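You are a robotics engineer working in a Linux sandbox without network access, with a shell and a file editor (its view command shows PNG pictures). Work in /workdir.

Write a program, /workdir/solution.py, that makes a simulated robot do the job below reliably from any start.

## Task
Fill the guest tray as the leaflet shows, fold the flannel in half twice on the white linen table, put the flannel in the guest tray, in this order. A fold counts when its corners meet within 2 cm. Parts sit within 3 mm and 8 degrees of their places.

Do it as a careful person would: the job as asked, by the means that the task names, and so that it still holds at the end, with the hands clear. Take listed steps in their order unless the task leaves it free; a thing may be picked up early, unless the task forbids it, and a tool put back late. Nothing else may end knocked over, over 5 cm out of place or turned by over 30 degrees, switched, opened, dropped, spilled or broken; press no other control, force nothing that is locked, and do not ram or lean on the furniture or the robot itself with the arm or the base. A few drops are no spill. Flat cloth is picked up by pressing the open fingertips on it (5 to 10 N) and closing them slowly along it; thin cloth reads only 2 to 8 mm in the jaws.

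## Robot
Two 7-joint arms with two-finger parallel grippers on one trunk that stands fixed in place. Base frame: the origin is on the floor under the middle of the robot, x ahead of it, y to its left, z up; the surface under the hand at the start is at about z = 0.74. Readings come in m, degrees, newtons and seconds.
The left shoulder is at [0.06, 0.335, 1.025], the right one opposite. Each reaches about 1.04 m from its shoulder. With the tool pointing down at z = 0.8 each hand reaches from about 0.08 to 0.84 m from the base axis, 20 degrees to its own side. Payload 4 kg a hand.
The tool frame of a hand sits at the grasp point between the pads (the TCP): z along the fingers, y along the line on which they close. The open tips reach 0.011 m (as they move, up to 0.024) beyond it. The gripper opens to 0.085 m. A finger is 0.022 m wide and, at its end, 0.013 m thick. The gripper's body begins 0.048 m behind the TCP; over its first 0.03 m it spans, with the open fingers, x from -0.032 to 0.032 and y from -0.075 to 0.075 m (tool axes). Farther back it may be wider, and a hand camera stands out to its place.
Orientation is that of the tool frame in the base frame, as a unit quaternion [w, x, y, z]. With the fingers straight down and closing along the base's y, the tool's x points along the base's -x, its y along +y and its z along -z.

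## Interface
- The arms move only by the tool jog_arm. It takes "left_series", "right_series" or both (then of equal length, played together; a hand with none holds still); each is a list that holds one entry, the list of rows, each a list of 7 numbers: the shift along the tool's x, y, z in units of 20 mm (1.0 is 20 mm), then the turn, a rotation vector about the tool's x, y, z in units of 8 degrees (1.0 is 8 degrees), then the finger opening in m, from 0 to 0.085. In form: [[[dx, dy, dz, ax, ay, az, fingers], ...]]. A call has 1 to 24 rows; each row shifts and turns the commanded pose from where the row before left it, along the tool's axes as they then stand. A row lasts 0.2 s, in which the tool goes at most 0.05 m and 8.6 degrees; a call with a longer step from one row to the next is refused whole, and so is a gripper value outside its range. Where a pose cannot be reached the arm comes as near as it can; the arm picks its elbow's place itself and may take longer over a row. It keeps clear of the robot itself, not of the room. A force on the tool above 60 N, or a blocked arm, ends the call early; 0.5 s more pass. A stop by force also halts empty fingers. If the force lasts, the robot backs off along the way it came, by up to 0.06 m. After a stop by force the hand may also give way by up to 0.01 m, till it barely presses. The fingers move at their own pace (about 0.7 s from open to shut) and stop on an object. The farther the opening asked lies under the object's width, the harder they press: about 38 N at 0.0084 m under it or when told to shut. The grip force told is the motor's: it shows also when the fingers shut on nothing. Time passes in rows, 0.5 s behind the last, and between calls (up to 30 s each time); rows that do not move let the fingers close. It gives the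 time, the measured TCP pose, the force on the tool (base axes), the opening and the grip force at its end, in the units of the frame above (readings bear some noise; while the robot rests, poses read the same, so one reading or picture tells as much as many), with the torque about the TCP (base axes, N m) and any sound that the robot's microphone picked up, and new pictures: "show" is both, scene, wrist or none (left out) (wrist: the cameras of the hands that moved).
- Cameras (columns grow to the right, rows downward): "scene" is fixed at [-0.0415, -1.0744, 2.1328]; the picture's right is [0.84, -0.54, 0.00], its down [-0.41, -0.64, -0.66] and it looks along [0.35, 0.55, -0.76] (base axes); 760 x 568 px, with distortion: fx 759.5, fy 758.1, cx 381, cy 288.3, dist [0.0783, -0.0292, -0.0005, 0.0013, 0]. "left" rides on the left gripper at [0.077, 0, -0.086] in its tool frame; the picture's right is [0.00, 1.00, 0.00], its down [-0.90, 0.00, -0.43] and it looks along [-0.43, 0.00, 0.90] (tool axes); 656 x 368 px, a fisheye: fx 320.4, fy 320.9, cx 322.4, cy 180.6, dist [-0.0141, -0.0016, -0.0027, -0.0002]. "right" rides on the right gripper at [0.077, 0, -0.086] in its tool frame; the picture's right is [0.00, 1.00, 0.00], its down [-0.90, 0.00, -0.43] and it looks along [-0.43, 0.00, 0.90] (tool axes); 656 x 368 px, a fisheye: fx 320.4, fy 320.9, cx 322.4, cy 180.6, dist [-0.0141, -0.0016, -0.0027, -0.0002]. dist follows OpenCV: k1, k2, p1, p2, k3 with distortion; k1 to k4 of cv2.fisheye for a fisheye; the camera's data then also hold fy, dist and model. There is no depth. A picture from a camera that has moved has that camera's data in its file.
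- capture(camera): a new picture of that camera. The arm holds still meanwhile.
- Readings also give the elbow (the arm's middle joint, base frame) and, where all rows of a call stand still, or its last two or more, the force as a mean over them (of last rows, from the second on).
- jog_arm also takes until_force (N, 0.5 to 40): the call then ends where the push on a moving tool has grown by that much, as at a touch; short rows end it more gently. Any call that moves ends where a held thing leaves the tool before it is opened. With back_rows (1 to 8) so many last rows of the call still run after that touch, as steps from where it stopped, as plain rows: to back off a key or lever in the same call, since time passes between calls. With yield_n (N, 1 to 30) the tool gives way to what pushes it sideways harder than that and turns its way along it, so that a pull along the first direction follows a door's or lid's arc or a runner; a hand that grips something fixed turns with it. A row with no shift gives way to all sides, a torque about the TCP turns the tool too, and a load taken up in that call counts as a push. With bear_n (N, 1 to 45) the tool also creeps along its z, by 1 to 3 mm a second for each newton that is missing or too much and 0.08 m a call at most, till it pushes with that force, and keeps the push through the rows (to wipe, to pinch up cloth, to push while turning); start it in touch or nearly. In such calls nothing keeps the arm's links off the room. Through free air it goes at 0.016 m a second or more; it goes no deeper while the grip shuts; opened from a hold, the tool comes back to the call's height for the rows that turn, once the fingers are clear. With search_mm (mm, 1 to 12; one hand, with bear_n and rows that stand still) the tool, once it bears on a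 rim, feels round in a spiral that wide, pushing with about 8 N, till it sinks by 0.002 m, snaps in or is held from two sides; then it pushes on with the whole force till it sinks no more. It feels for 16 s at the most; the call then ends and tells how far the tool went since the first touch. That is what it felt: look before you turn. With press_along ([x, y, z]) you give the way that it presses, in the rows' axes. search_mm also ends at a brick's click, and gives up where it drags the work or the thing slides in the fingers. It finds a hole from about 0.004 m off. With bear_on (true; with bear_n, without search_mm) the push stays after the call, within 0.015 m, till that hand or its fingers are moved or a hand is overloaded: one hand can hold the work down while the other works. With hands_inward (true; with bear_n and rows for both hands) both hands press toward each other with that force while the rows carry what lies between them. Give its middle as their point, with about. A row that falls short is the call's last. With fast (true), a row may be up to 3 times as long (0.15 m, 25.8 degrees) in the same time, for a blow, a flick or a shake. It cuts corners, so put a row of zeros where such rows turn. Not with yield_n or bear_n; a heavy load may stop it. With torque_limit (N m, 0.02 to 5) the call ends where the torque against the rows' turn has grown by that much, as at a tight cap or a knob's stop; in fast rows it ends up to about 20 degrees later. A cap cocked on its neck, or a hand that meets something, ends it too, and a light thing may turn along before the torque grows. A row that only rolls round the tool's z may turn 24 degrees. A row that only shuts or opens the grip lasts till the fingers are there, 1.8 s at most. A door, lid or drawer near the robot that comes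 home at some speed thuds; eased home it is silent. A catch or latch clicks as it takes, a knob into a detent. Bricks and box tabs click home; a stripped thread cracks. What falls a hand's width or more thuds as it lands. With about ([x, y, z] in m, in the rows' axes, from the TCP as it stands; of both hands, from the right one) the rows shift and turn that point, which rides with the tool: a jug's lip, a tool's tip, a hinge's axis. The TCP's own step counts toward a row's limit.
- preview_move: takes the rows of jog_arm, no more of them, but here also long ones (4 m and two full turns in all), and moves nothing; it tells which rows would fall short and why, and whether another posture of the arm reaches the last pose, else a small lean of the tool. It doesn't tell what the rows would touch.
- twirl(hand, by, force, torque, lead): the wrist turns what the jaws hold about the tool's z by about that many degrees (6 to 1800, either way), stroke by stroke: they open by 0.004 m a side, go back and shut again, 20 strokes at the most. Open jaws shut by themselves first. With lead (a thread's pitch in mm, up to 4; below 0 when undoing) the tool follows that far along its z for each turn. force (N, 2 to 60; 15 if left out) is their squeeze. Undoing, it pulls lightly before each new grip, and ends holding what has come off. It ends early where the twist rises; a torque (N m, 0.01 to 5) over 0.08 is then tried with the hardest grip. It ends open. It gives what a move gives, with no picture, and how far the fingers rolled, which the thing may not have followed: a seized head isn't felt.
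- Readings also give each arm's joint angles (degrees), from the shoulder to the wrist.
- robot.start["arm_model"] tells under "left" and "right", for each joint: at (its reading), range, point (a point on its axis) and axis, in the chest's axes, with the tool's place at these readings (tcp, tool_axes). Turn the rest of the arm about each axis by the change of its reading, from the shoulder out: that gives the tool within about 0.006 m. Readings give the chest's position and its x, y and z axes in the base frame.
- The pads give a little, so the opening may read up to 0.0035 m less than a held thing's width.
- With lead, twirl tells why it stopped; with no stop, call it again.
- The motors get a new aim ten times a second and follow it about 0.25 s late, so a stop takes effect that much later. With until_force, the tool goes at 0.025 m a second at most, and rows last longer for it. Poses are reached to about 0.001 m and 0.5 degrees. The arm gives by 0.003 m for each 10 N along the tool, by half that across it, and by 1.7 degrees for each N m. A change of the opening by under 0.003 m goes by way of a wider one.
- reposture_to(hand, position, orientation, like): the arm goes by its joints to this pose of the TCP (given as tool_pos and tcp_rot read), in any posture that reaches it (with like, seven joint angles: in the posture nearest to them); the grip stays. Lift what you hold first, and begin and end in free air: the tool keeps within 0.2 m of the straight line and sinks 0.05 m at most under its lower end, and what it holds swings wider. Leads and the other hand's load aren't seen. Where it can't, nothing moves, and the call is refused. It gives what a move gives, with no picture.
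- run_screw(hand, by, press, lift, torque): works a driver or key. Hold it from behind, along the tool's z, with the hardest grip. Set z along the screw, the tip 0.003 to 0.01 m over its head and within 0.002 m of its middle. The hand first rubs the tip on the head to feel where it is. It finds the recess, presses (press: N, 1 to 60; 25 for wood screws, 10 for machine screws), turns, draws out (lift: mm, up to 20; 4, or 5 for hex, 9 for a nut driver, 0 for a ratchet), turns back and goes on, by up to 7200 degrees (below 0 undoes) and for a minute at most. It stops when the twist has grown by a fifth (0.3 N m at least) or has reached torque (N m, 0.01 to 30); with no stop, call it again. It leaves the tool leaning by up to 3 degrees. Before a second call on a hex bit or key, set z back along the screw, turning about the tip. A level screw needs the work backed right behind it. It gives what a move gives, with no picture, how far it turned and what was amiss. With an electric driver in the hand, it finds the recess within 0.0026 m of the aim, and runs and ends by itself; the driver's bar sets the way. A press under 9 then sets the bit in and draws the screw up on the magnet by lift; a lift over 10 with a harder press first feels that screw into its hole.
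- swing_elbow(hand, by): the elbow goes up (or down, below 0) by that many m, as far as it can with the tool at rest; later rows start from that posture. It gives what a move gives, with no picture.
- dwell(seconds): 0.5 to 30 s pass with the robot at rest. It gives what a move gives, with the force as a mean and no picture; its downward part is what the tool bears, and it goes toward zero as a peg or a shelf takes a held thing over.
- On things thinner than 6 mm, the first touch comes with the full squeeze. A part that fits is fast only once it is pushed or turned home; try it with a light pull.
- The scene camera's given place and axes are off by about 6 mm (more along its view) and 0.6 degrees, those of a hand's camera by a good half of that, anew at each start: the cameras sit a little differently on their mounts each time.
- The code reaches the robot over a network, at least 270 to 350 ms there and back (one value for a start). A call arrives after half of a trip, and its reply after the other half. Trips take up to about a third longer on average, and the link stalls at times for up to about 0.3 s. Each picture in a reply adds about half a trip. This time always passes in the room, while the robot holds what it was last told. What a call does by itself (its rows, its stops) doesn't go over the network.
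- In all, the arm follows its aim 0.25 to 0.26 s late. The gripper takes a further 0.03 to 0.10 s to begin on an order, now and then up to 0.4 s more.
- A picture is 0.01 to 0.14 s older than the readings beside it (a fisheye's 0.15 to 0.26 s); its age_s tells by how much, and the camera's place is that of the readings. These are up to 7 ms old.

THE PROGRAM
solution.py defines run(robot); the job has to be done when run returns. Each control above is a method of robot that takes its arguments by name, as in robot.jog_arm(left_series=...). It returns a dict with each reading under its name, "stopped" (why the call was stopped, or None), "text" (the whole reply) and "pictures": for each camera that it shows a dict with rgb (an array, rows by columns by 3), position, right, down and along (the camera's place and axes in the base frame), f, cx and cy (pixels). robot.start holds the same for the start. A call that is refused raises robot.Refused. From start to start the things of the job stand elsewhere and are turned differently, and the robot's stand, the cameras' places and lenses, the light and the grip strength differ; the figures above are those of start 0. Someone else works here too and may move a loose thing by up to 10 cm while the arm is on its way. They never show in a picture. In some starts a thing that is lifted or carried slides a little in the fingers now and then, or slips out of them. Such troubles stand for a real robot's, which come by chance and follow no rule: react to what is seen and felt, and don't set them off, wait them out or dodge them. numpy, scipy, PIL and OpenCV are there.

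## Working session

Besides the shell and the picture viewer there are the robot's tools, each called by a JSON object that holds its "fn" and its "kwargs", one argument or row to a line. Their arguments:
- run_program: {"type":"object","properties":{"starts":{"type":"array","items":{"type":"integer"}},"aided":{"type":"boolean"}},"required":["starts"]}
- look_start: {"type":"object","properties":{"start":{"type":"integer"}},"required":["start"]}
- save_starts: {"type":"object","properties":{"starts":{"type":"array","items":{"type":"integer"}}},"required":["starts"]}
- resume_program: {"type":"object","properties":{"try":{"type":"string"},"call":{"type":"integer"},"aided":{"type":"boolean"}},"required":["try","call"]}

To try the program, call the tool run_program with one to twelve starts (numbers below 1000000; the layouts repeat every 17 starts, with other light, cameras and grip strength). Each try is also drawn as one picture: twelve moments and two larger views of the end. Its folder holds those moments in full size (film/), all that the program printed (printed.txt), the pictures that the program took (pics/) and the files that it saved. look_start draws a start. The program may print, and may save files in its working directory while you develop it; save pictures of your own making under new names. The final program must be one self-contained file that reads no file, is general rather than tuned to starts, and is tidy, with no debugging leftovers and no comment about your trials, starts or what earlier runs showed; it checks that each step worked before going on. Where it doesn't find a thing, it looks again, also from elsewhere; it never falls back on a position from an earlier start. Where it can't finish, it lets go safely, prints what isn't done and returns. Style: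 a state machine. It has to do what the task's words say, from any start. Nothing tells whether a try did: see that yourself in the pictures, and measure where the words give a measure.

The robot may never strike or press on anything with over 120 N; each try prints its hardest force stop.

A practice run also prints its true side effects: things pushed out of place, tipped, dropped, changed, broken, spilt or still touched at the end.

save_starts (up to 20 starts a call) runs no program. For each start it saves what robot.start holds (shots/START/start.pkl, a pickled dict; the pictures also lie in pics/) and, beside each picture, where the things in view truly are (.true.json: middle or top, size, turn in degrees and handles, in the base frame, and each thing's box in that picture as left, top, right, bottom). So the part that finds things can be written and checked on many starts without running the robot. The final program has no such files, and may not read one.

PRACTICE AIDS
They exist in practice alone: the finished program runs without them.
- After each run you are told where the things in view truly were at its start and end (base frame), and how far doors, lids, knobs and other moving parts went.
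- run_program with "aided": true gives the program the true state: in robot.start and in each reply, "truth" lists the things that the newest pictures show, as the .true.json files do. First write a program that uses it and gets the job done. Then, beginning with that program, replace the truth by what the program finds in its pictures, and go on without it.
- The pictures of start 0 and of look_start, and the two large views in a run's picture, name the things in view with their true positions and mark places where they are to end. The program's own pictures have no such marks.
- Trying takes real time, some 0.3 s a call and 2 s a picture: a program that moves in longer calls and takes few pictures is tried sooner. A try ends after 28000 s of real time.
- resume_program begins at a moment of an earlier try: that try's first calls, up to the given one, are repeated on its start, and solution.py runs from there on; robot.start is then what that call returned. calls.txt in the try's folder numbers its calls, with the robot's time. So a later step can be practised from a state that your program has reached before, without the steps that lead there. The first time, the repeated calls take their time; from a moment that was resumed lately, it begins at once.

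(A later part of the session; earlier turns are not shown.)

```bash
cd /workdir && cat dev/p1_geometry.py dev/p2_plan.py
```

```text
"""Fills the guest tray, folds the flannel twice and lays it into the tray.

Everything is found anew with the two hand cameras, which are first calibrated on
the tray.  Lengths are in metres and angles in degrees, in the base frame.
"""
from collections import Counter, namedtuple
from dataclasses import dataclass, field
from enum import Enum
from functools import cache, cached_property
from itertools import permutations, product

import cv2
import numpy as np
from scipy.spatial.transform import Rotation

# ---------------------------------------------------------------------------
# Geometry
# ---------------------------------------------------------------------------

TABLE = 0.74
UP = np.array([0.0, 0.0, 1.0])
SIDE = {"left": 1, "right": -1}
OTHER = {"left": "right", "right": "left"}


def rot(axis, degrees):
    c, s = np.cos(np.radians(degrees)), np.sin(np.radians(degrees))
    i, j = {"x": (1, 2), "y": (2, 0), "z": (0, 1)}[axis]
    turn = np.eye(3)
    turn[i, i], turn[i, j], turn[j, i], turn[j, j] = c, -s, s, c
    return turn


def heading(degrees):
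    return np.array([np.cos(np.radians(degrees)), np.sin(np.radians(degrees)), 0.0])


def azimuth(vector):
    return float(np.degrees(np.arctan2(vector[1], vector[0])))


def wrap(degrees, period=360.0):
    return (degrees + period / 2) % period - period / 2


def unit(vector):
    return vector / (np.linalg.norm(vector, axis=-1, keepdims=True) + 1e-12)


def on_table(xy, height=0.0):
    return np.array([xy[0], xy[1], TABLE + height])


class Pose:
    """A rigid placement: position p and rotation matrix R."""

    def __init__(self, p=(0, 0, 0), R=np.eye(3)):
        self.p, self.R = np.array(p, float), R

    def __call__(self, points):
        return np.asarray(points) @ self.R.T + self.p

    def __mul__(self, other):
        return Pose(self(other.p), self.R @ other.R)

    def inverse(self):
        return Pose(-self.p @ self.R, self.R.T)

    def shifted(self, shift):
        return Pose(self.p + shift, self.R)

    def raised(self, height):
        return self.shifted(UP * height)

    @property
    def yaw(self):
        return azimuth(self.R[:, 0])

    @property
    def lean(self):
        return float(np.degrees(np.arccos(np.clip(self.R[2, 2], -1, 1))))

    def angle_to(self, other):
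        cosine = (np.trace(self.R.T @ other.R) - 1) / 2
        return float(np.degrees(np.arccos(np.clip(cosine, -1, 1))))


def upright(xy, yaw=0.0, height=0.0):
    return Pose(on_table(xy, height), rot("z", yaw))


def pointing(facing, tilt=0.0, roll=0.0):
    """Tool rotation: fingers down, camera side towards the azimuth `facing`.

    `tilt` swings the fingers towards the camera side, `roll` to the left of it.
    """
    return rot("z", facing) @ rot("x", roll) @ rot("y", -tilt) @ np.diag([1.0, -1.0, -1.0])


# ---------------------------------------------------------------------------
# The things of the job
# ---------------------------------------------------------------------------

# An upright prism over a rounded rectangle; `wall` makes it hollow.
Prism = namedtuple("Prism", "half_x half_y corner top wall", defaults=[0.0])
# Where the pads take a part, in its frame: the height of their lowest corner, the
# place, the azimuths the hand may face (None: any), the width held and a price.
Grip = namedtuple("Grip", "low xy facings width price")
# What shows in pictures: the outline of a solid cloud or else a closed line, and how the
# tones inside it differ from those outside (None: in any way).
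Edge = namedtuple("Edge", "points solid contrast")
BRIGHTER = np.array([1.0, 0.0, 0.0])


def cylinder(radius, top, wall=0.0):
    return Prism(radius, radius, radius, top, wall)


def loop(half_x, half_y, corner, z, spacing=0.003):
    """Evenly spaced points round a rounded rectangle at the height z."""
    turn = np.radians(np.arange(0.5, 360, 1.0))
    rays = np.c_[np.cos(turn), np.sin(turn)]
    line = np.sign(rays) * [half_x - corner, half_y - corner] + corner * rays
    line = np.vstack([line, line[:1]])
    along = np.r_[0, np.cumsum(np.linalg.norm(np.diff(line, axis=0), axis=1))]
    at = np.linspace(0, along[-1], max(16, int(along[-1] / spacing)), endpoint=False)
    return np.c_[np.interp(at, along, line[:, 0]), np.interp(at, along, line[:, 1]), np.full(len(at), z)]


def circle(radius, z):
    return loop(radius, radius, radius, z, 0.002)


def lathe(*profile):
    return np.vstack([circle(radius, z) for radius, z in profile])


def round_rim(outer, inner, z, contrast):
    return [Edge(circle(outer, z), False, contrast), Edge(circle(inner, z), False, -contrast)]


@dataclass
class Part:
    name: str
    seat: tuple               # (u, v, z) of its foot in the tray's frame
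    depth: float              # how far its foot sinks under the mouth of its seat
    bodies: list              # convex point clouds that make it up, from the bottom up
    prisms: list              # what the hand has to keep clear of
    grips: list
    colour: str = ""          # empty for white parts, which show by their rims
    edges: list = None
    oblong: bool = False
    drop: float = 0.0         # it is let go this far over its seat
    pose: Pose = field(default=None, repr=False)

    def __post_init__(self):
        self.edges = self.edges or [Edge(cloud, True, None) for cloud in self.bodies]

    @property
    def height(self):
        return max(prism.top for prism in self.prisms)


def bottle(colour):
    return Part(f"{colour} bottle", (*RINGS[colour], TRAY_FLOOR), 0.012,
                [lathe((0.013, 0.0), (0.014, 0.002), (0.014, 0.059), (0.0125, 0.064), (0.009, 0.067)),
                 lathe((0.0095, 0.067), (0.0095, 0.079))],
                [cylinder(0.014, 0.065), cylinder(0.0095, 0.08)],
                [Grip(0.030, (0, 0), None, 0.028, 0.0), Grip(0.039, (0, 0), None, 0.028, 0.3)], colour)


def leaflet_steps():
    """The parts in the order of the leaflet's steps; within a step the order is free."""
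    jar = Part("jar", (0.1324, -0.0607, TRAY_FLOOR), 0.012,
               [lathe((0.023, 0.0), (0.024, 0.002), (0.024, 0.0455))], [cylinder(0.024, 0.046)],
               [Grip(0.017, (0, 0), None, 0.048, 0.0), Grip(0.026, (0, 0), None, 0.048, 0.3)],
               edges=round_rim(0.024, 0.0208, 0.0455, BRIGHTER))
    lid = Part("lid", (0.1324, -0.0607, 0.044), 0.008,
               [lathe((0.02, 0.0), (0.025, 0.007), (0.025, 0.014)), lathe((0.0085, 0.015), (0.0085, 0.029))],
               [cylinder(0.025, 0.015), cylinder(0.0085, 0.03)], [Grip(0.017, (0, 0), None, 0.017, 0.0)], "brown")
    tumbler = Part("tumbler", (0.0479, -0.0524, TRAY_FLOOR), 0.012,
                   [lathe((0.0255, 0.0), (0.0265, 0.002), (0.0283, 0.084))], [cylinder(0.0285, 0.085)],
                   [Grip(0.045, (0, 0), None, 0.056, 0.0), Grip(0.06, (0, 0), None, 0.056, 0.3)], "teal")
    dish = Part("dish", (0.048, 0.0404, TRAY_FLOOR), 0.012,
                [np.vstack([loop(0.043, 0.028, 0.009, z) for z in (0.002, 0.025)])],
                [Prism(0.043, 0.028, 0.009, 0.026, 0.004), Prism(0.043, 0.028, 0.009, 0.014)],
                [Grip(0.0145, (x, 0), (0, 180), 0.056, abs(x) * 30) for x in (0, -0.014, 0.014, -0.024, 0.024)]
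                + [Grip(0.0165, (x, y), (0, 180), 0.004, 0.8 + abs(x) * 30)
                   for x in (0, -0.015, 0.015) for y in (-0.026, 0.026)]
                + [Grip(0.0165, (x, 0), (90, -90), 0.004, 1.2) for x in (-0.041, 0.041)],
                edges=[Edge(loop(0.043, 0.028, 0.009, 0.025), False, BRIGHTER),
                       Edge(loop(0.039, 0.024, 0.005, 0.025), False, -BRIGHTER)], oblong=True)
    soap = Part("soap", (0.048, 0.0404, 0.02), 0.012,
                [np.vstack([loop(0.028 - inset, 0.018 - inset, 0.007 - inset, z) for inset, z in
                            ((0.0045, 0.0), (0.0015, 0.002), (0, 0.006), (0, 0.016), (0.0015, 0.02), (0.0045, 0.022))])],
                [Prism(0.028, 0.018, 0.007, 0.022)],
                [Grip(0.009, (x, 0), (0, 180), 0.036, abs(x) * 40) for x in (0, -0.012, 0.012)]
                + [Grip(0.009, (0, 0), (90, -90), 0.056, 0.2)], "pink", oblong=True, drop=0.0045)
    return [[bottle(colour) for colour in RINGS], [jar], [lid], [tumbler], [dish], [soap]]


# The tray's frame: u runs from the flannel's compartment to the pockets, v to the left.
TRAY_HALF = np.array([0.18, 0.1])
TRAY_FLOOR = 0.006
WALL = 0.097                  # the v of the long walls
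COMPARTMENT = np.array([-0.081, 0.0, TRAY_FLOOR])
RINGS = {"orange": (0.1502, 0.0706), "green": (0.1501, 0.002), "blue": (0.1079, 0.0362)}
TRAY_BODY = np.vstack([loop(*TRAY_HALF, 0.006, z) for z in (0.002, 0.0267)])
TRAY_EDGES = ([Edge(TRAY_BODY, True, np.array([-0.3, 1.0, 2.0]))]
              + [edge._replace(points=edge.points + [*RINGS[colour], 0])
                 for colour, contrast in (("green", (0, -3.0, 0)), ("blue", (0, -1.0, -1.5)))
                 for edge in round_rim(0.0195, 0.0161, 0.0186, np.array(contrast))])
TRAY_PRISMS = [((0, 0, 0), Prism(0.18, 0.1, 0.006, 0.028, 0.006)),
               ((0, 0, 0), Prism(0.18, 0.1, 0.006, TRAY_FLOOR)),
               ((0.093, 0, 0), Prism(0.081, 0.094, 0.0, 0.018))]
LEAFLET_FOOT = 0.46           # the leaflet stands at least this far behind the table's edge
LEAFLET_SLOPE = 0.55          # and leans back by this much for each metre of height


# ---------------------------------------------------------------------------
# The arms and the hands
# ---------------------------------------------------------------------------

UPPER_ARM, FOREARM, WRIST_TO_TCP = 0.421, 0.314, 0.3095
CAMERA = np.array([0.077, 0.0, -0.086])
CAMERA_AXIS = unit(np.array([-0.43, 0.0, 0.903]))
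WIDE = 0.085
PAD_HALF = 0.011


def shoulder(hand):
    return np.array([0.06, 0.335 * SIDE[hand], 1.025])


def posture(hand, tool):
    """The joint angles with the elbow up, and the wrist's distance from the shoulder."""
    mirror = np.diag([1.0, -SIDE[hand], 1.0])
    wrist = mirror @ (tool.p - WRIST_TO_TCP * tool.R[:, 2] - shoulder(hand))
    span = np.linalg.norm(wrist)
    bend = np.arccos(np.clip((span ** 2 - UPPER_ARM ** 2 - FOREARM ** 2) / (2 * UPPER_ARM * FOREARM), -1, 1))
    lift = np.arccos(wrist[2] / span) - np.arctan2(FOREARM * np.sin(bend), UPPER_ARM + FOREARM * np.cos(bend))
    q1, q2, q4 = azimuth(wrist), np.degrees(lift), np.degrees(bend)
    rest = (rot("z", q1) @ rot("y", q2 + q4)).T @ mirror @ tool.R @ mirror @ rot("z", 180)
    q5 = wrap(-azimuth(rest[:, 2]), 180)
    rest = rot("z", q5) @ rest
    q6 = np.degrees(np.arctan2(rest[0, 2], rest[2, 2]))
    q7 = -azimuth((rot("y", -q6) @ rest)[:, 0])
    return np.array([q1, q2, 0.0, q4, q5, q6, q7]), span


def strain(hand, tool):
    """How awkward a tool pose is for the arm: near 0 when easy, infinite when out of reach."""
    q, span = posture(hand, tool)
    roll = abs(q[6]) if abs(q[5]) > 30 else abs(wrap(q[4] + q[6]))
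    if not 0.28 < span < 0.725 or abs(q[5]) > 110 or roll > 150 or abs(q[0]) > 85:
        return np.inf
    excess = np.array([(span - 0.70) / 0.02, (0.34 - span) / 0.06, (abs(q[5]) - 95) / 15,
                       (15 - abs(q[5])) / 25, (roll - 100) / 40, (abs(q[4]) - 50) / 50])
    return float(np.sum(np.maximum(excess, 0) ** 2) + 0.1 * (roll / 100) ** 2)


def tip_reach(opening):
    """How far the fingertips reach beyond the TCP."""
    return np.sqrt(0.0575 ** 2 - (opening / 2 - 0.0055) ** 2) - 0.033


def hand_boxes(opening):
    """The hand as boxes (x, y and z ranges) in the tool's frame."""
    y, tip = opening / 2, tip_reach(opening)
    finger = [((-PAD_HALF, PAD_HALF), (y, y + 0.013), (tip - 0.04, tip)),
              ((-0.016, 0.016), (y, y + 0.029), (tip - 0.057, tip - 0.04)),
              ((-0.014, 0.014), (0.055, 0.073), (-0.09, -0.032))]
    mirrored = [(xs, (-ys[1], -ys[0]), zs) for xs, ys, zs in finger]
    return finger + mirrored + [((-0.02, 0.02), (-0.05, 0.05), (-0.068, -0.046)),
                                ((-0.032, 0.032), (-0.04, 0.04), (-0.095, -0.068)),
                                ((-0.053, -0.028), (-0.018, 0.018), (-0.112, -0.075)),
                                ((0.058, 0.094), (-0.016, 0.016), (-0.11, -0.076)),
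                                ((0.03, 0.079), (-0.048, 0.048), (-0.153, -0.133)),
                                ((-0.038, 0.038), (-0.038, 0.038), (-0.2, -0.095))]


@cache
def hand_points(opening):
    """Points all over the hand's surface."""
    points = []
    for box in hand_boxes(opening):
        spacing = 0.012 if box[2][1] > -0.06 else 0.024
        ticks = [np.linspace(low, high, int(np.ceil((high - low) / spacing - 0.1)) + 1) for low, high in box]
        points += [point for point in product(*ticks) if any(c in ends for c, ends in zip(point, box))]
    return np.array(points)


def facing_of(tool):
    """The azimuth of the hand's camera side, whatever the tilt."""
    return azimuth(tool.R[:, 1]) + 90


def sweep(hand, start, goal, wrist_roll=None):
    """Poses from start to goal that turn the way round which the last joint allows."""
    def bearing(tool):
        return azimuth(tool.p - WRIST_TO_TCP * tool.R[:, 2] - shoulder(hand))

    first, last = (wrap(facing_of(tool) - bearing(tool)) for tool in (start, goal))
    if wrist_roll is not None and abs(first) > 110 and first * wrist_roll * SIDE[hand] > 0:
        first -= 360 * np.sign(first)
    turn = last - first + wrap(bearing(goal) - bearing(start))
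    rest = Rotation.from_matrix((rot("z", turn) @ start.R).T @ goal.R).as_rotvec()
    count = int(max(abs(turn) / 30, np.linalg.norm(goal.p - start.p) / 0.12, np.linalg.norm(rest) / 0.5)) + 1
    return [Pose(start.p + s * (goal.p - start.p),
                 rot("z", s * turn) @ start.R @ Rotation.from_rotvec(s * rest).as_matrix())
            for s in np.arange(1, count + 1) / count]


# ---------------------------------------------------------------------------
# Planning a carry
# ---------------------------------------------------------------------------

TILTS = (0, 15, 25, 35, 45, 55)
CRUISE = TABLE + 0.115        # the hand and its load pass over everything at this height
PICK_PLAY, PLACE_PLAY = 0.018, 0.007   # how much wider than the part the fingers open

Carry = namedtuple("Carry", "price hand grip pick place seat")


def distance_to(prism, points):
    """The distance of points, given in the prism's frame, from it (below 0 inside)."""
    over = np.abs(points[..., :2]) - [prism.half_x - prism.corner, prism.half_y - prism.corner]
    side = np.linalg.norm(np.maximum(over, 0), axis=-1) + np.minimum(over.max(-1), 0) - prism.corner
    if prism.wall:
        side = np.abs(side + prism.wall / 2) - prism.wall / 2
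    above = points[..., 2] - prism.top
    return np.hypot(np.maximum(side, 0), np.maximum(above, 0)) + np.minimum(np.maximum(side, above), 0)


class Clutter:
    """What stands on the table, as the hand has to see it."""

    def __init__(self, table_edge):
        self.table_edge = table_edge
        self.items = []

    def add(self, pose, prisms, slack=0.0):
        """`slack` tells how much nearer than usual the hand may come."""
        self.items += [(pose, prism, slack) for prism in prisms]

    def clearance(self, points, target):
        """The least distance from each set of points (..., n, 3) to anything."""
        height = points[..., 2] - TABLE
        foot = max(self.table_edge + LEAFLET_FOOT, target[0] + 0.045)
        least = np.minimum(height + 0.008, 0.87 * (foot + LEAFLET_SLOPE * height - points[..., 0]))
        for pose, prism, slack in self.items:
            if np.linalg.norm((pose.p - target)[:2]) < 0.25 + max(prism[:2]):
                least = np.minimum(least, distance_to(prism, pose.inverse()(points)) + slack)
        return least.min(-1)


def grasp(grip, facing, tilt):
    """The tool's pose in the part's frame."""
    R = pointing(facing, tilt)
    bite = 0.011 if grip.low > 0.02 else 0.006
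    height = grip.low + bite * np.cos(np.radians(tilt)) + PAD_HALF * np.sin(np.radians(tilt))
    return Pose(np.array([*grip.xy, height]) - (tip_reach(grip.width) - bite) * R[:, 2], R)


def aloft(tool, part_pose):
    """The tool lifted till the part in it is at cruising height."""
    return tool.raised(CRUISE - part_pose.p[2])


def grasp_prices(hand, part, pose, tools, opening, clutter):
    """The price of each tool pose for taking the part at `pose`, or leaving it there."""
    prices = np.array([max(strain(hand, tool), strain(hand, aloft(tool, pose))) for tool in tools])
    usable = np.flatnonzero(np.isfinite(prices))
    if len(usable):
        shape = hand_points(opening)
        points = np.array([tools[i](shape) for i in usable])
        room = clutter.clearance(points, pose.p)
        inside = np.min([distance_to(prism, pose.inverse()(points)).min(-1) for prism in part.prisms], axis=0)
        prices[usable] += np.where((room < 0.003) | (inside < 0.001), np.inf,
                                   (np.maximum(0.013 - room, 0) / 0.006) ** 2)
    return prices


def plan_carry(hand, part, source, seats, clutter):
    """The cheapest way for a hand to bring the part from `source` to one of the poses `seats`."""
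    options = []
    for grip, tilt in product(part.grips, TILTS):
        facings = grip.facings or np.arange(0, 360, 10)
        holds = [grasp(grip, facing, tilt) for facing in facings]
        picks = [source * hold for hold in holds]
        pick_prices = grasp_prices(hand, part, source, picks, min(WIDE, grip.width + PICK_PLAY), clutter)
        if not np.isfinite(pick_prices).any():
            continue
        for seat in seats:
            places = [seat.raised(part.drop) * hold for hold in holds]
            place_prices = grasp_prices(hand, part, seat, places, grip.width + PLACE_PLAY, clutter)
            pairs = ([(i, i) for i in range(len(holds))] if grip.facings else
                     product(np.argsort(pick_prices)[:4], np.argsort(place_prices)[:4]))
            for i, j in pairs:
                turn = abs(wrap(facing_of(picks[i]) - facing_of(places[j])))
                price = grip.price + tilt / 50 + turn / 400 + pick_prices[i] + place_prices[j]
                if np.isfinite(price):
                    goal = Pose(seat.p, places[j].R @ holds[i].R.T)
                    options.append(Carry(price, hand, grip, picks[i], places[j], goal))
    for option in sorted(options, key=lambda option: option.price):
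        way = sweep(hand, aloft(option.pick, source), aloft(option.place, option.seat))
        if all(np.isfinite(strain(hand, tool)) for tool in way):
            return option
    return None


# ---------------------------------------------------------------------------
# Planning the hands' poses at the flannel
# ---------------------------------------------------------------------------

def tips_at(xy, height, R):
    """The tool pose with the shut fingertips at a place over the table."""
    return Pose(on_table(xy, height) - tip_reach(0.0) * R[:, 2], R)


def pose_prices(hand, tools, clutter, opening):
    """What each tool pose costs in strain and in nearness to things."""
    prices = np.array([strain(hand, tool) for tool in tools])
    usable = np.flatnonzero(np.isfinite(prices))
    if len(usable):
        points = np.array([tools[i](hand_points(opening)) for i in usable])
        points[..., 2] = np.maximum(points[..., 2], TABLE + 0.015)
        prices[usable] += (np.maximum(0.02 - clutter.clearance(points, tools[0].p), 0) / 0.01) ** 2
    return prices


def cheapest(hand, options, clutter, opening):
    """The best of some (tool pose, price) options, with its whole price."""
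    tools, prices = zip(*options)
    prices = prices + pose_prices(hand, tools, clutter, opening)
    return tools[np.argmin(prices)], prices.min()


def leaning(xy, height, towards, lean, facing, tilt):
    """A tool pose that closes along the azimuth `towards`, the fingertips trailing the hand by the angle `lean`.

    The camera faces to the left or right of that way (`facing` is 90 or -90).
    """
    return tips_at(xy, height, rot("z", towards) @ rot("y", lean) @ pointing(facing, tilt))


def hem_tool(hand, xy, height, inward, clutter, pitches=range(0, 35, 5)):
    """The easiest pose for a hand that holds a corner of a hem, facing the other hand, and its price."""
    return cheapest(hand, [(leaning(xy, height, inward, -pitch, -90 * SIDE[hand], tilt), abs(tilt - 20) / 20 + pitch / 20)
                           for tilt, pitch in product(range(0, 45, 5), pitches)], clutter, 0.04)


def trailing_way(hand, brink, towards, facing, tilt, way, clutter):
    """The easiest waypoints for drawing the flannel over a brink towards an azimuth, and their price.

    The way gives the fingertips' distances from the brink, their heights and the openings.
    """
    def along(lean):
        tools = [leaning(brink + on * heading(towards)[:2], height, towards, lean, facing, tilt) for on, height, _ in way]
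        price = (30 - lean) / 30 + pose_prices(hand, tools[::2], clutter, 0.04).max()
        return list(zip(tools, (opening for *_, opening in way))), price

    return min(map(along, (0, 10, 20, 30)), key=lambda option: option[1])
```

```bash
cd /workdir
cat dev/p3_view.py dev/p4_fit.py
```

```text
# ---------------------------------------------------------------------------
# Pictures
# ---------------------------------------------------------------------------

# Hue, its spread, the least saturation and the greatest brightness.
COLOURS = {"wood": (63, 8, 0.3, 2.0), "yellow": (77, 6, 0.42, 2.0), "orange": (55, 12, 0.42, 2.0),
           "brown": (46, 13, 0.16, 0.55), "pink": (26, 16, 0.12, 2.0), "green": (156, 22, 0.14, 2.0),
           "teal": (-151, 14, 0.3, 2.0), "blue": (-115, 16, 0.2, 2.0)}


def gaze(target, facing, distance, slant=0.0):
    """The tool pose whose camera looks at `target`; `slant` swings the look towards `facing`."""
    R = pointing(facing, np.degrees(np.arcsin(-CAMERA_AXIS[0])) + slant)
    return Pose(np.asarray(target) - R @ (distance * CAMERA_AXIS + CAMERA), R)


class Camera:
    """What is learnt about one hand camera: how it sits on its mount, and its colour cast."""

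    def __init__(self):
        self.mount = np.zeros(6)
        self.white = None


def nudge(step):
    """The small motion given by a shift and a rotation vector."""
    return Pose(step[:3], Rotation.from_rotvec(step[3:]).as_matrix())


class Sheet:
    """A raster on the table: rows run along x, columns along y."""

    def __init__(self, low, high, cell):
        self.low, self.cell = np.array(low[:2]), cell
        self.xy = np.stack(np.meshgrid(*(np.arange(a, b, cell) for a, b in zip(low[:2], high[:2])), indexing="ij"), -1)

    def points(self, height):
        return np.dstack([self.xy, np.full(self.xy.shape[:2], TABLE + height)])

    def lay(self, views, image_of, height):
        """The views' images as they fall on the plane at `height`, averaged, and where any is seen."""
        total, count = np.zeros((2, *self.xy.shape[:2]), np.float32)
        for view in views:
            pixels = view.project(self.points(height))
            seen = view.sees(pixels)
            total += seen * view.sample(image_of(view).astype(np.float32), pixels)
            count += seen
        return total / np.maximum(count, 1), count > 0

    def stencil(self, prism, yaw, reach):
        """The distance from the prism's side for the cells around a middle one."""
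        ticks = np.arange(-int(reach / self.cell), int(reach / self.cell) + 1) * self.cell
        cells = np.stack(np.meshgrid(ticks, ticks, [-1.0], indexing="ij"), -1)[:, :, 0]
        return distance_to(prism._replace(wall=0.0), cells @ rot("z", yaw))


class View:
    """One picture of a hand camera."""

    def __init__(self, picture, camera, tool, opening):
        self.rgb, self.camera, self.tool = np.asarray(picture["rgb"]), camera, tool
        # The place that comes with the picture is offset against the tool's reading, which the hand goes by.
        self.given = Pose(tool(CAMERA), np.array([picture[k] for k in ("right", "down", "along")]).T)
        self.focal = np.array([picture["f"], picture["fy"]])
        self.centre = np.array([picture["cx"], picture["cy"]])
        self.warp = np.r_[np.asarray(picture["dist"])[::-1], 1.0]
        self.opening = opening
        self.clear = self.clear_of_hand()
        self.tones = self.balanced()

    @property
    def pose(self):
        return self.given * nudge(self.camera.mount)

    def project(self, points, mount=None):
        pose = self.pose if mount is None else self.given * nudge(mount)
        local = pose.inverse()(points)
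        radius = np.hypot(local[..., 0], local[..., 1]) + 1e-12
        angle = np.arctan2(radius, local[..., 2])
        bent = angle * np.polyval(self.warp, np.minimum(angle, 1.3) ** 2)
        return local[..., :2] * (bent / radius)[..., None] * self.focal + self.centre

    def silhouette(self, clouds, grow=0):
        """The pixels covered by convex clouds of points."""
        mask = np.zeros(self.rgb.shape[:2], np.uint8)
        for cloud in clouds:
            cv2.fillConvexPoly(mask, cv2.convexHull(np.round(self.project(cloud)).astype(np.int32)), 1)
        return cv2.dilate(mask, np.ones((2 * grow + 1,) * 2, np.uint8)) > 0

    def clear_of_hand(self):
        """The pixels that show the room rather than the hand or the lens's rim."""
        y, tip = self.opening / 2, tip_reach(self.opening)
        clouds = [self.tool(list(product(*box))) for box in hand_boxes(self.opening)[:6]]
        clouds.append(self.tool(list(product((-0.02, 0.02), (-0.035, 0.035), (-0.052, -0.07)))))
        for side in (-1, 1):
            link = [(x, side * at, z) for x in (-0.019, 0.019) for at, z in
                    ((y, tip - 0.044), (y + 0.014, tip - 0.044), (0.006, -0.077), (0.02, -0.077))]
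            clouds.append(self.tool(link))
        rows, columns = np.indices(self.rgb.shape[:2])
        inside = np.hypot(columns - self.centre[0], rows - self.centre[1]) < 315
        inside[:3] = inside[-3:] = False
        return inside & ~self.silhouette(clouds, 4 if self.camera.mount.any() else 14)

    def balanced(self):
        """Brightness, red against green and yellow against blue, with the table's white as (1, 0, 0)."""
        smooth = cv2.GaussianBlur(self.rgb.astype(np.float32), (0, 0), 0.7)
        if self.camera.white is None:
            pixels = self.project(Sheet((0.45, -0.5), (0.78, 0.6), 0.01).points(0.0))
            colours = self.sample(smooth, pixels[self.sees(pixels)])
            white = np.median(colours[colours[:, 2] >= np.percentile(colours[:, 2], 70)], axis=0)
            self.camera.white = white / white.mean()
        red, green, blue = cv2.split(smooth / self.camera.white)
        level = max(10.0, np.percentile(np.maximum(red, green)[self.clear], 75))
        return np.dstack([(red + green + blue) / 3, red - green, (red + green) / 2 - blue]) / np.float32(level)

    @cached_property
    def colours(self):
        """Hue, saturation and brightness of each pixel."""
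        light, reddish, yellowish = cv2.split(cv2.GaussianBlur(self.tones, (0, 0), 1.0))
        return np.degrees(np.arctan2(yellowish, reddish)), np.hypot(reddish, yellowish) / (light + 0.04), light

    def coloured(self, name):
        """The pixels that have the named colour."""
        hue, saturation, light = self.colours
        middle, spread, least, brightest = COLOURS[name]
        return (np.abs(wrap(hue - middle)) < spread) & (saturation > least) & (light < brightest)

    def sample(self, image, pixels):
        flat = pixels.reshape(-1, 2).astype(np.float32)
        padded = np.resize(flat, (-(-len(flat) // 1024), 1024, 2))
        values = cv2.remap(image, padded[..., 0], padded[..., 1], cv2.INTER_LINEAR)
        return values.reshape(-1, *image.shape[2:])[:len(flat)].reshape(pixels.shape[:-1] + image.shape[2:])

    def sees(self, pixels, mask=None):
        return self.sample((self.clear if mask is None else mask).astype(np.uint8), pixels) > 0


# ---------------------------------------------------------------------------
# Fitting shapes to pictures
# ---------------------------------------------------------------------------

TONE_WEIGHTS = np.array([0.5, 3.0, 2.0])
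FAINTEST_EDGE = 0.025
# How far a shape is expected to be off: shift along and turn about its x, y and z (radians).
SLIDING = np.array([0.02, 0.02, 0, 0, 0, 0])
TURNING = np.array([0.02, 0.02, 0, 0, 0, 0.3])
MOUNT_PLAY = np.array([0.005, 0.005, 0.005, 0.01, 0.01, 0.01])

# `share` of the `count` points of the shape's edges that are in view lie on edges of the pictures.
Match = namedtuple("Match", "pose share count")


def contour(view, edge, pose):
    """Points along an edge as the view sees it, and the same a little farther along."""
    line = edge.points
    if edge.solid:
        rays = unit(view.pose.inverse()(pose(line)))
        ahead = unit(rays.mean(0))
        across = unit(np.cross(ahead, (0.1, 1.0, 0.0)))
        flat = rays @ np.array([across, np.cross(ahead, across)]).T / np.maximum(rays @ ahead, 0.02)[:, None]
        line = line[cv2.convexHull(flat.astype(np.float32), returnPoints=False)[:, 0]]
    line = np.vstack([line, line[:1]])
    along = np.r_[0, np.cumsum(np.linalg.norm(np.diff(view.project(pose(line)), axis=0), axis=1))]
    at = np.linspace(0, along[-1], max(12, int(along[-1] / 3)), endpoint=False)
    return [np.array([np.interp((at + ahead) % along[-1], along, c) for c in line.T]).T for ahead in (0, -2, 2)]


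def edge_points(view, edges, pose, hidden, reach):
    """Looks for a shape's edges within `reach` pixels of where they should be.

    Gives the shape's points that are in view, their normals in the picture, the places
    found for them, and whether an edge was found there.
    """
    found = []
    for index, edge in enumerate(edges):
        points, before, after = contour(view, edge, pose)
        pixels = view.project(pose(points))
        normals = unit(view.project(pose(after)) - view.project(pose(before)))[:, ::-1] * [1, -1]
        normals *= np.sign(np.sum(normals * (pixels - pixels.mean(0))))
        free = view.clear & ~view.silhouette([pose(e.points) for e in edges[index + 1:] if e.solid]) & ~hidden
        keep = view.sees(pixels + 2 * normals, free) & view.sees(pixels - 2 * normals, free)
        if not keep.any():
            continue
        points, pixels, normals = points[keep], pixels[keep], normals[keep]
        steps = np.arange(-reach - 1.5, reach + 1.6, 0.5)
        probes = pixels[:, None] + steps[:, None] * normals[:, None]
        profile = view.sample(view.tones, probes)
        slope = profile[:, :-4] - profile[:, 4:]
        strength = np.linalg.norm(slope * TONE_WEIGHTS, axis=-1) if edge.contrast is None else slope @ edge.contrast
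        strength, steps = strength * view.sees(probes, free)[:, 2:-2], steps[2:-2]
        best = 1 + np.argmax((strength * np.exp(-0.5 * (steps / reach) ** 2))[:, 1:-1], axis=1)
        low, peak, high = (strength[np.arange(len(best)), best + k] for k in (-1, 0, 1))
        offset = steps[best] + 0.5 * np.clip(0.5 * (high - low) / np.maximum(2 * peak - low - high, 1e-6), -1, 1)
        found.append((points, normals, pixels + offset[:, None] * normals,
                      (peak > FAINTEST_EDGE) & (peak > 0.97 * np.maximum(low, high))))
    return [np.concatenate(column) for column in zip(*found)]


def fit(views, edges, pose, play, reaches=(10, 6, 4, 2.5, 2), others=(), frame=None, calibrate=False):
    """Moves a shape till its edges lie on those in the pictures.

    `play` counts along the axes of `frame`, else the shape's own.  `others` are clouds
    that may hide it.  With `calibrate` the cameras' mounts are fitted as well.
    """
    frame = frame or pose
    inner = frame.inverse() * pose
    cameras = list({view.camera: None for view in views}) if calibrate else []
    scale = np.concatenate([play] + [MOUNT_PLAY] * len(cameras))
    free = np.flatnonzero(scale)
    state = np.concatenate([np.zeros(6)] + [camera.mount for camera in cameras])
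    hidden = [view.silhouette(others, 3) for view in views]

    def misses(state):
        moved = frame * nudge(state[:6]) * inner
        mounts = dict(zip(cameras, state[6:].reshape(-1, 6)))
        return np.concatenate([np.sum((view.project(moved(points), mounts.get(view.camera)) - aims) * normals, axis=1)
                               for view, (points, normals, aims, _) in sightings])

    for reach in reaches:
        sightings = [(view, edge_points(view, edges, pose, mask, reach)) for view, mask in zip(views, hidden)]
        sightings = [(view, found) for view, found in sightings if found]
        if not sightings:
            return Match(pose, 0.0, 0)
        valid = np.concatenate([found[3] for _, found in sightings])
        miss = misses(state)
        slopes = np.array([misses(state + 1e-3 * scale * (np.arange(len(state)) == i)) - miss for i in free]).T * 1e3
        step = np.zeros(len(free))
        for _ in range(4):
            weights = valid / (1 + ((miss + slopes @ step) / max(0.5, reach / 4)) ** 2)
            step = -np.linalg.solve(slopes.T * weights @ slopes + np.eye(len(free)),
                                    slopes.T * weights @ miss + state[free] / scale[free])
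        state[free] += step * scale[free]
        pose = frame * nudge(state[:6]) * inner
        for camera, mount in zip(cameras, state[6:].reshape(-1, 6)):
            camera.mount = mount.copy()
    return Match(pose, float(np.mean(valid & (np.abs(misses(state)) < 1.3))), len(valid))


# ---------------------------------------------------------------------------
# Finding the table's edge, the tray and the parts
# ---------------------------------------------------------------------------

WORKSPACE = ((0.28, -0.78), (1.06, 0.8))


def peaks(sheet, evidence, kernels, count):
    """The poses at which a kernel (given for each yaw) fits the evidence best, with their scores."""
    scores = np.array([cv2.filter2D(evidence, -1, kernel.astype(np.float32), borderType=cv2.BORDER_CONSTANT)
                       for kernel in kernels.values()])
    best, found = scores.max(0), []
    for _ in range(count):
        cell = np.unravel_index(np.argmax(best), best.shape)
        found.append((upright(sheet.xy[cell], list(kernels)[np.argmax(scores[:, cell[0], cell[1]])]), best[cell]))
        best = np.where(np.linalg.norm(sheet.xy - sheet.xy[cell], axis=-1) < 0.03, -np.inf, best)
    return found


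def balance(positive, negative):
    return positive / positive.sum() - negative / negative.sum()


def spot_tray(views):
    """Where the tray seems to be, both ways round."""
    sheet = Sheet(*WORKSPACE, 0.005)
    wood, _ = sheet.lay(views, lambda view: view.coloured("wood"), 0.02)
    stencils = {yaw: sheet.stencil(TRAY_PRISMS[0][1], yaw, 0.23) for yaw in range(-90, 90, 3)}
    (pose, score), = peaks(sheet, wood, {yaw: balance((d < 0) & (d > -0.04), (d > 0) & (d < 0.02))
                                         for yaw, d in stencils.items()}, 1)
    return [pose, pose * Pose(R=rot("z", 180))] if score > 0.35 else []


def spot_part(views, part, region, others):
    """Places within the region at which the part may stand."""
    prism, sheet = part.prisms[0], Sheet(*region, 0.002)
    stencils = {yaw: sheet.stencil(prism, yaw, 0.06) for yaw in (range(-90, 90, 10) if part.oblong else [0])}
    if part.colour:
        kernels = {yaw: balance(d < 0, (d > 0.012) & (d < 0.025)) for yaw, d in stencils.items()}
    else:
        kernels = {yaw: balance(np.abs(d + 0.002) < 0.002, np.abs(np.abs(d + 0.002) - 0.008) < 0.003)
                   for yaw, d in stencils.items()}
    places = []
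    for view in views:
        free = ~view.silhouette(others, 3)
        image = patches(view.coloured(part.colour) & free) if part.colour else bright_lines(view) * free
        evidence, _ = sheet.lay([view], lambda _: image, prism.top / 2 if part.colour else prism.top)
        places += [(score, pose) for pose, score in peaks(sheet, evidence, kernels, 3) if score > 0.15]
    distinct = []
    for _, pose in sorted(places, key=lambda place: -place[0]):
        if all(np.linalg.norm(pose.p - other.p) > 0.008 for other in distinct):
            distinct.append(pose)
    return distinct[:8]


def patches(mask):
    """The mask without specks, and with the gaps and holes in its patches filled."""
    mask = cv2.morphologyEx(mask.astype(np.uint8), cv2.MORPH_OPEN, np.ones((2, 2), np.uint8))
    mask = cv2.morphologyEx(mask, cv2.MORPH_CLOSE, np.ones((11, 11), np.uint8))
    for outline in cv2.findContours(mask, cv2.RETR_EXTERNAL, cv2.CHAIN_APPROX_SIMPLE)[0]:
        cv2.fillConvexPoly(mask, cv2.convexHull(outline), 1)
    return mask


def bright_lines(view):
    """How clearly each pixel lies on a thin white line."""
    light = view.tones[..., 0]
    lines = cv2.morphologyEx(light, cv2.MORPH_TOPHAT, cv2.getStructuringElement(cv2.MORPH_ELLIPSE, (11, 11)))
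    return np.clip(lines / (0.12 * light + 0.01), 0, 1) * (view.colours[1] < 0.12) * (light > 0.55)


def colour_share(views, part, pose, others):
    """How much of the part's place in the pictures has its colour."""
    good = total = 0
    for view in views:
        place = (view.silhouette([pose(part.bodies[0])]) & view.clear
                 & ~view.silhouette([pose(cloud) for cloud in part.bodies[1:]] + list(others)))
        fitting = view.coloured(part.colour) if part.colour else (view.colours[1] < 0.15) & (view.colours[2] > 0.3)
        good, total = good + np.sum(place & fitting), total + np.sum(place)
    return good / max(total, 1)


def confirm(views, part, pose, others=(), reaches=(10, 6, 4, 2.5, 2)):
    """Fits the part near `pose`; None if it isn't there."""
    match = fit(views, part.edges, pose, TURNING if part.oblong else SLIDING, reaches, others)
    colour = colour_share(views, part, match.pose, others)
    convincing = match.count >= 20 and match.share > (0.3 if part.colour and colour > 0.65 else 0.55) and colour > 0.12
    return match if convincing else None


def find_table_edge(views):
    """The x of the table's near edge."""
    sheet = Sheet((0.26, -0.5), (0.52, 0.6), 0.001)
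    places = []
    for view in views:
        light, seen = sheet.lay([view], lambda view: view.tones[..., 0], 0.0)
        rise = (light[4:] - light[:-4]) * cv2.erode(seen.astype(np.uint8), np.ones((9, 9), np.uint8))[2:-2]
        places += list(sheet.xy[2 + np.argmax(rise, axis=0), 0, 0][rise.max(0) > 0.15])
    return float(np.median(places)) if len(places) > 100 else None
```

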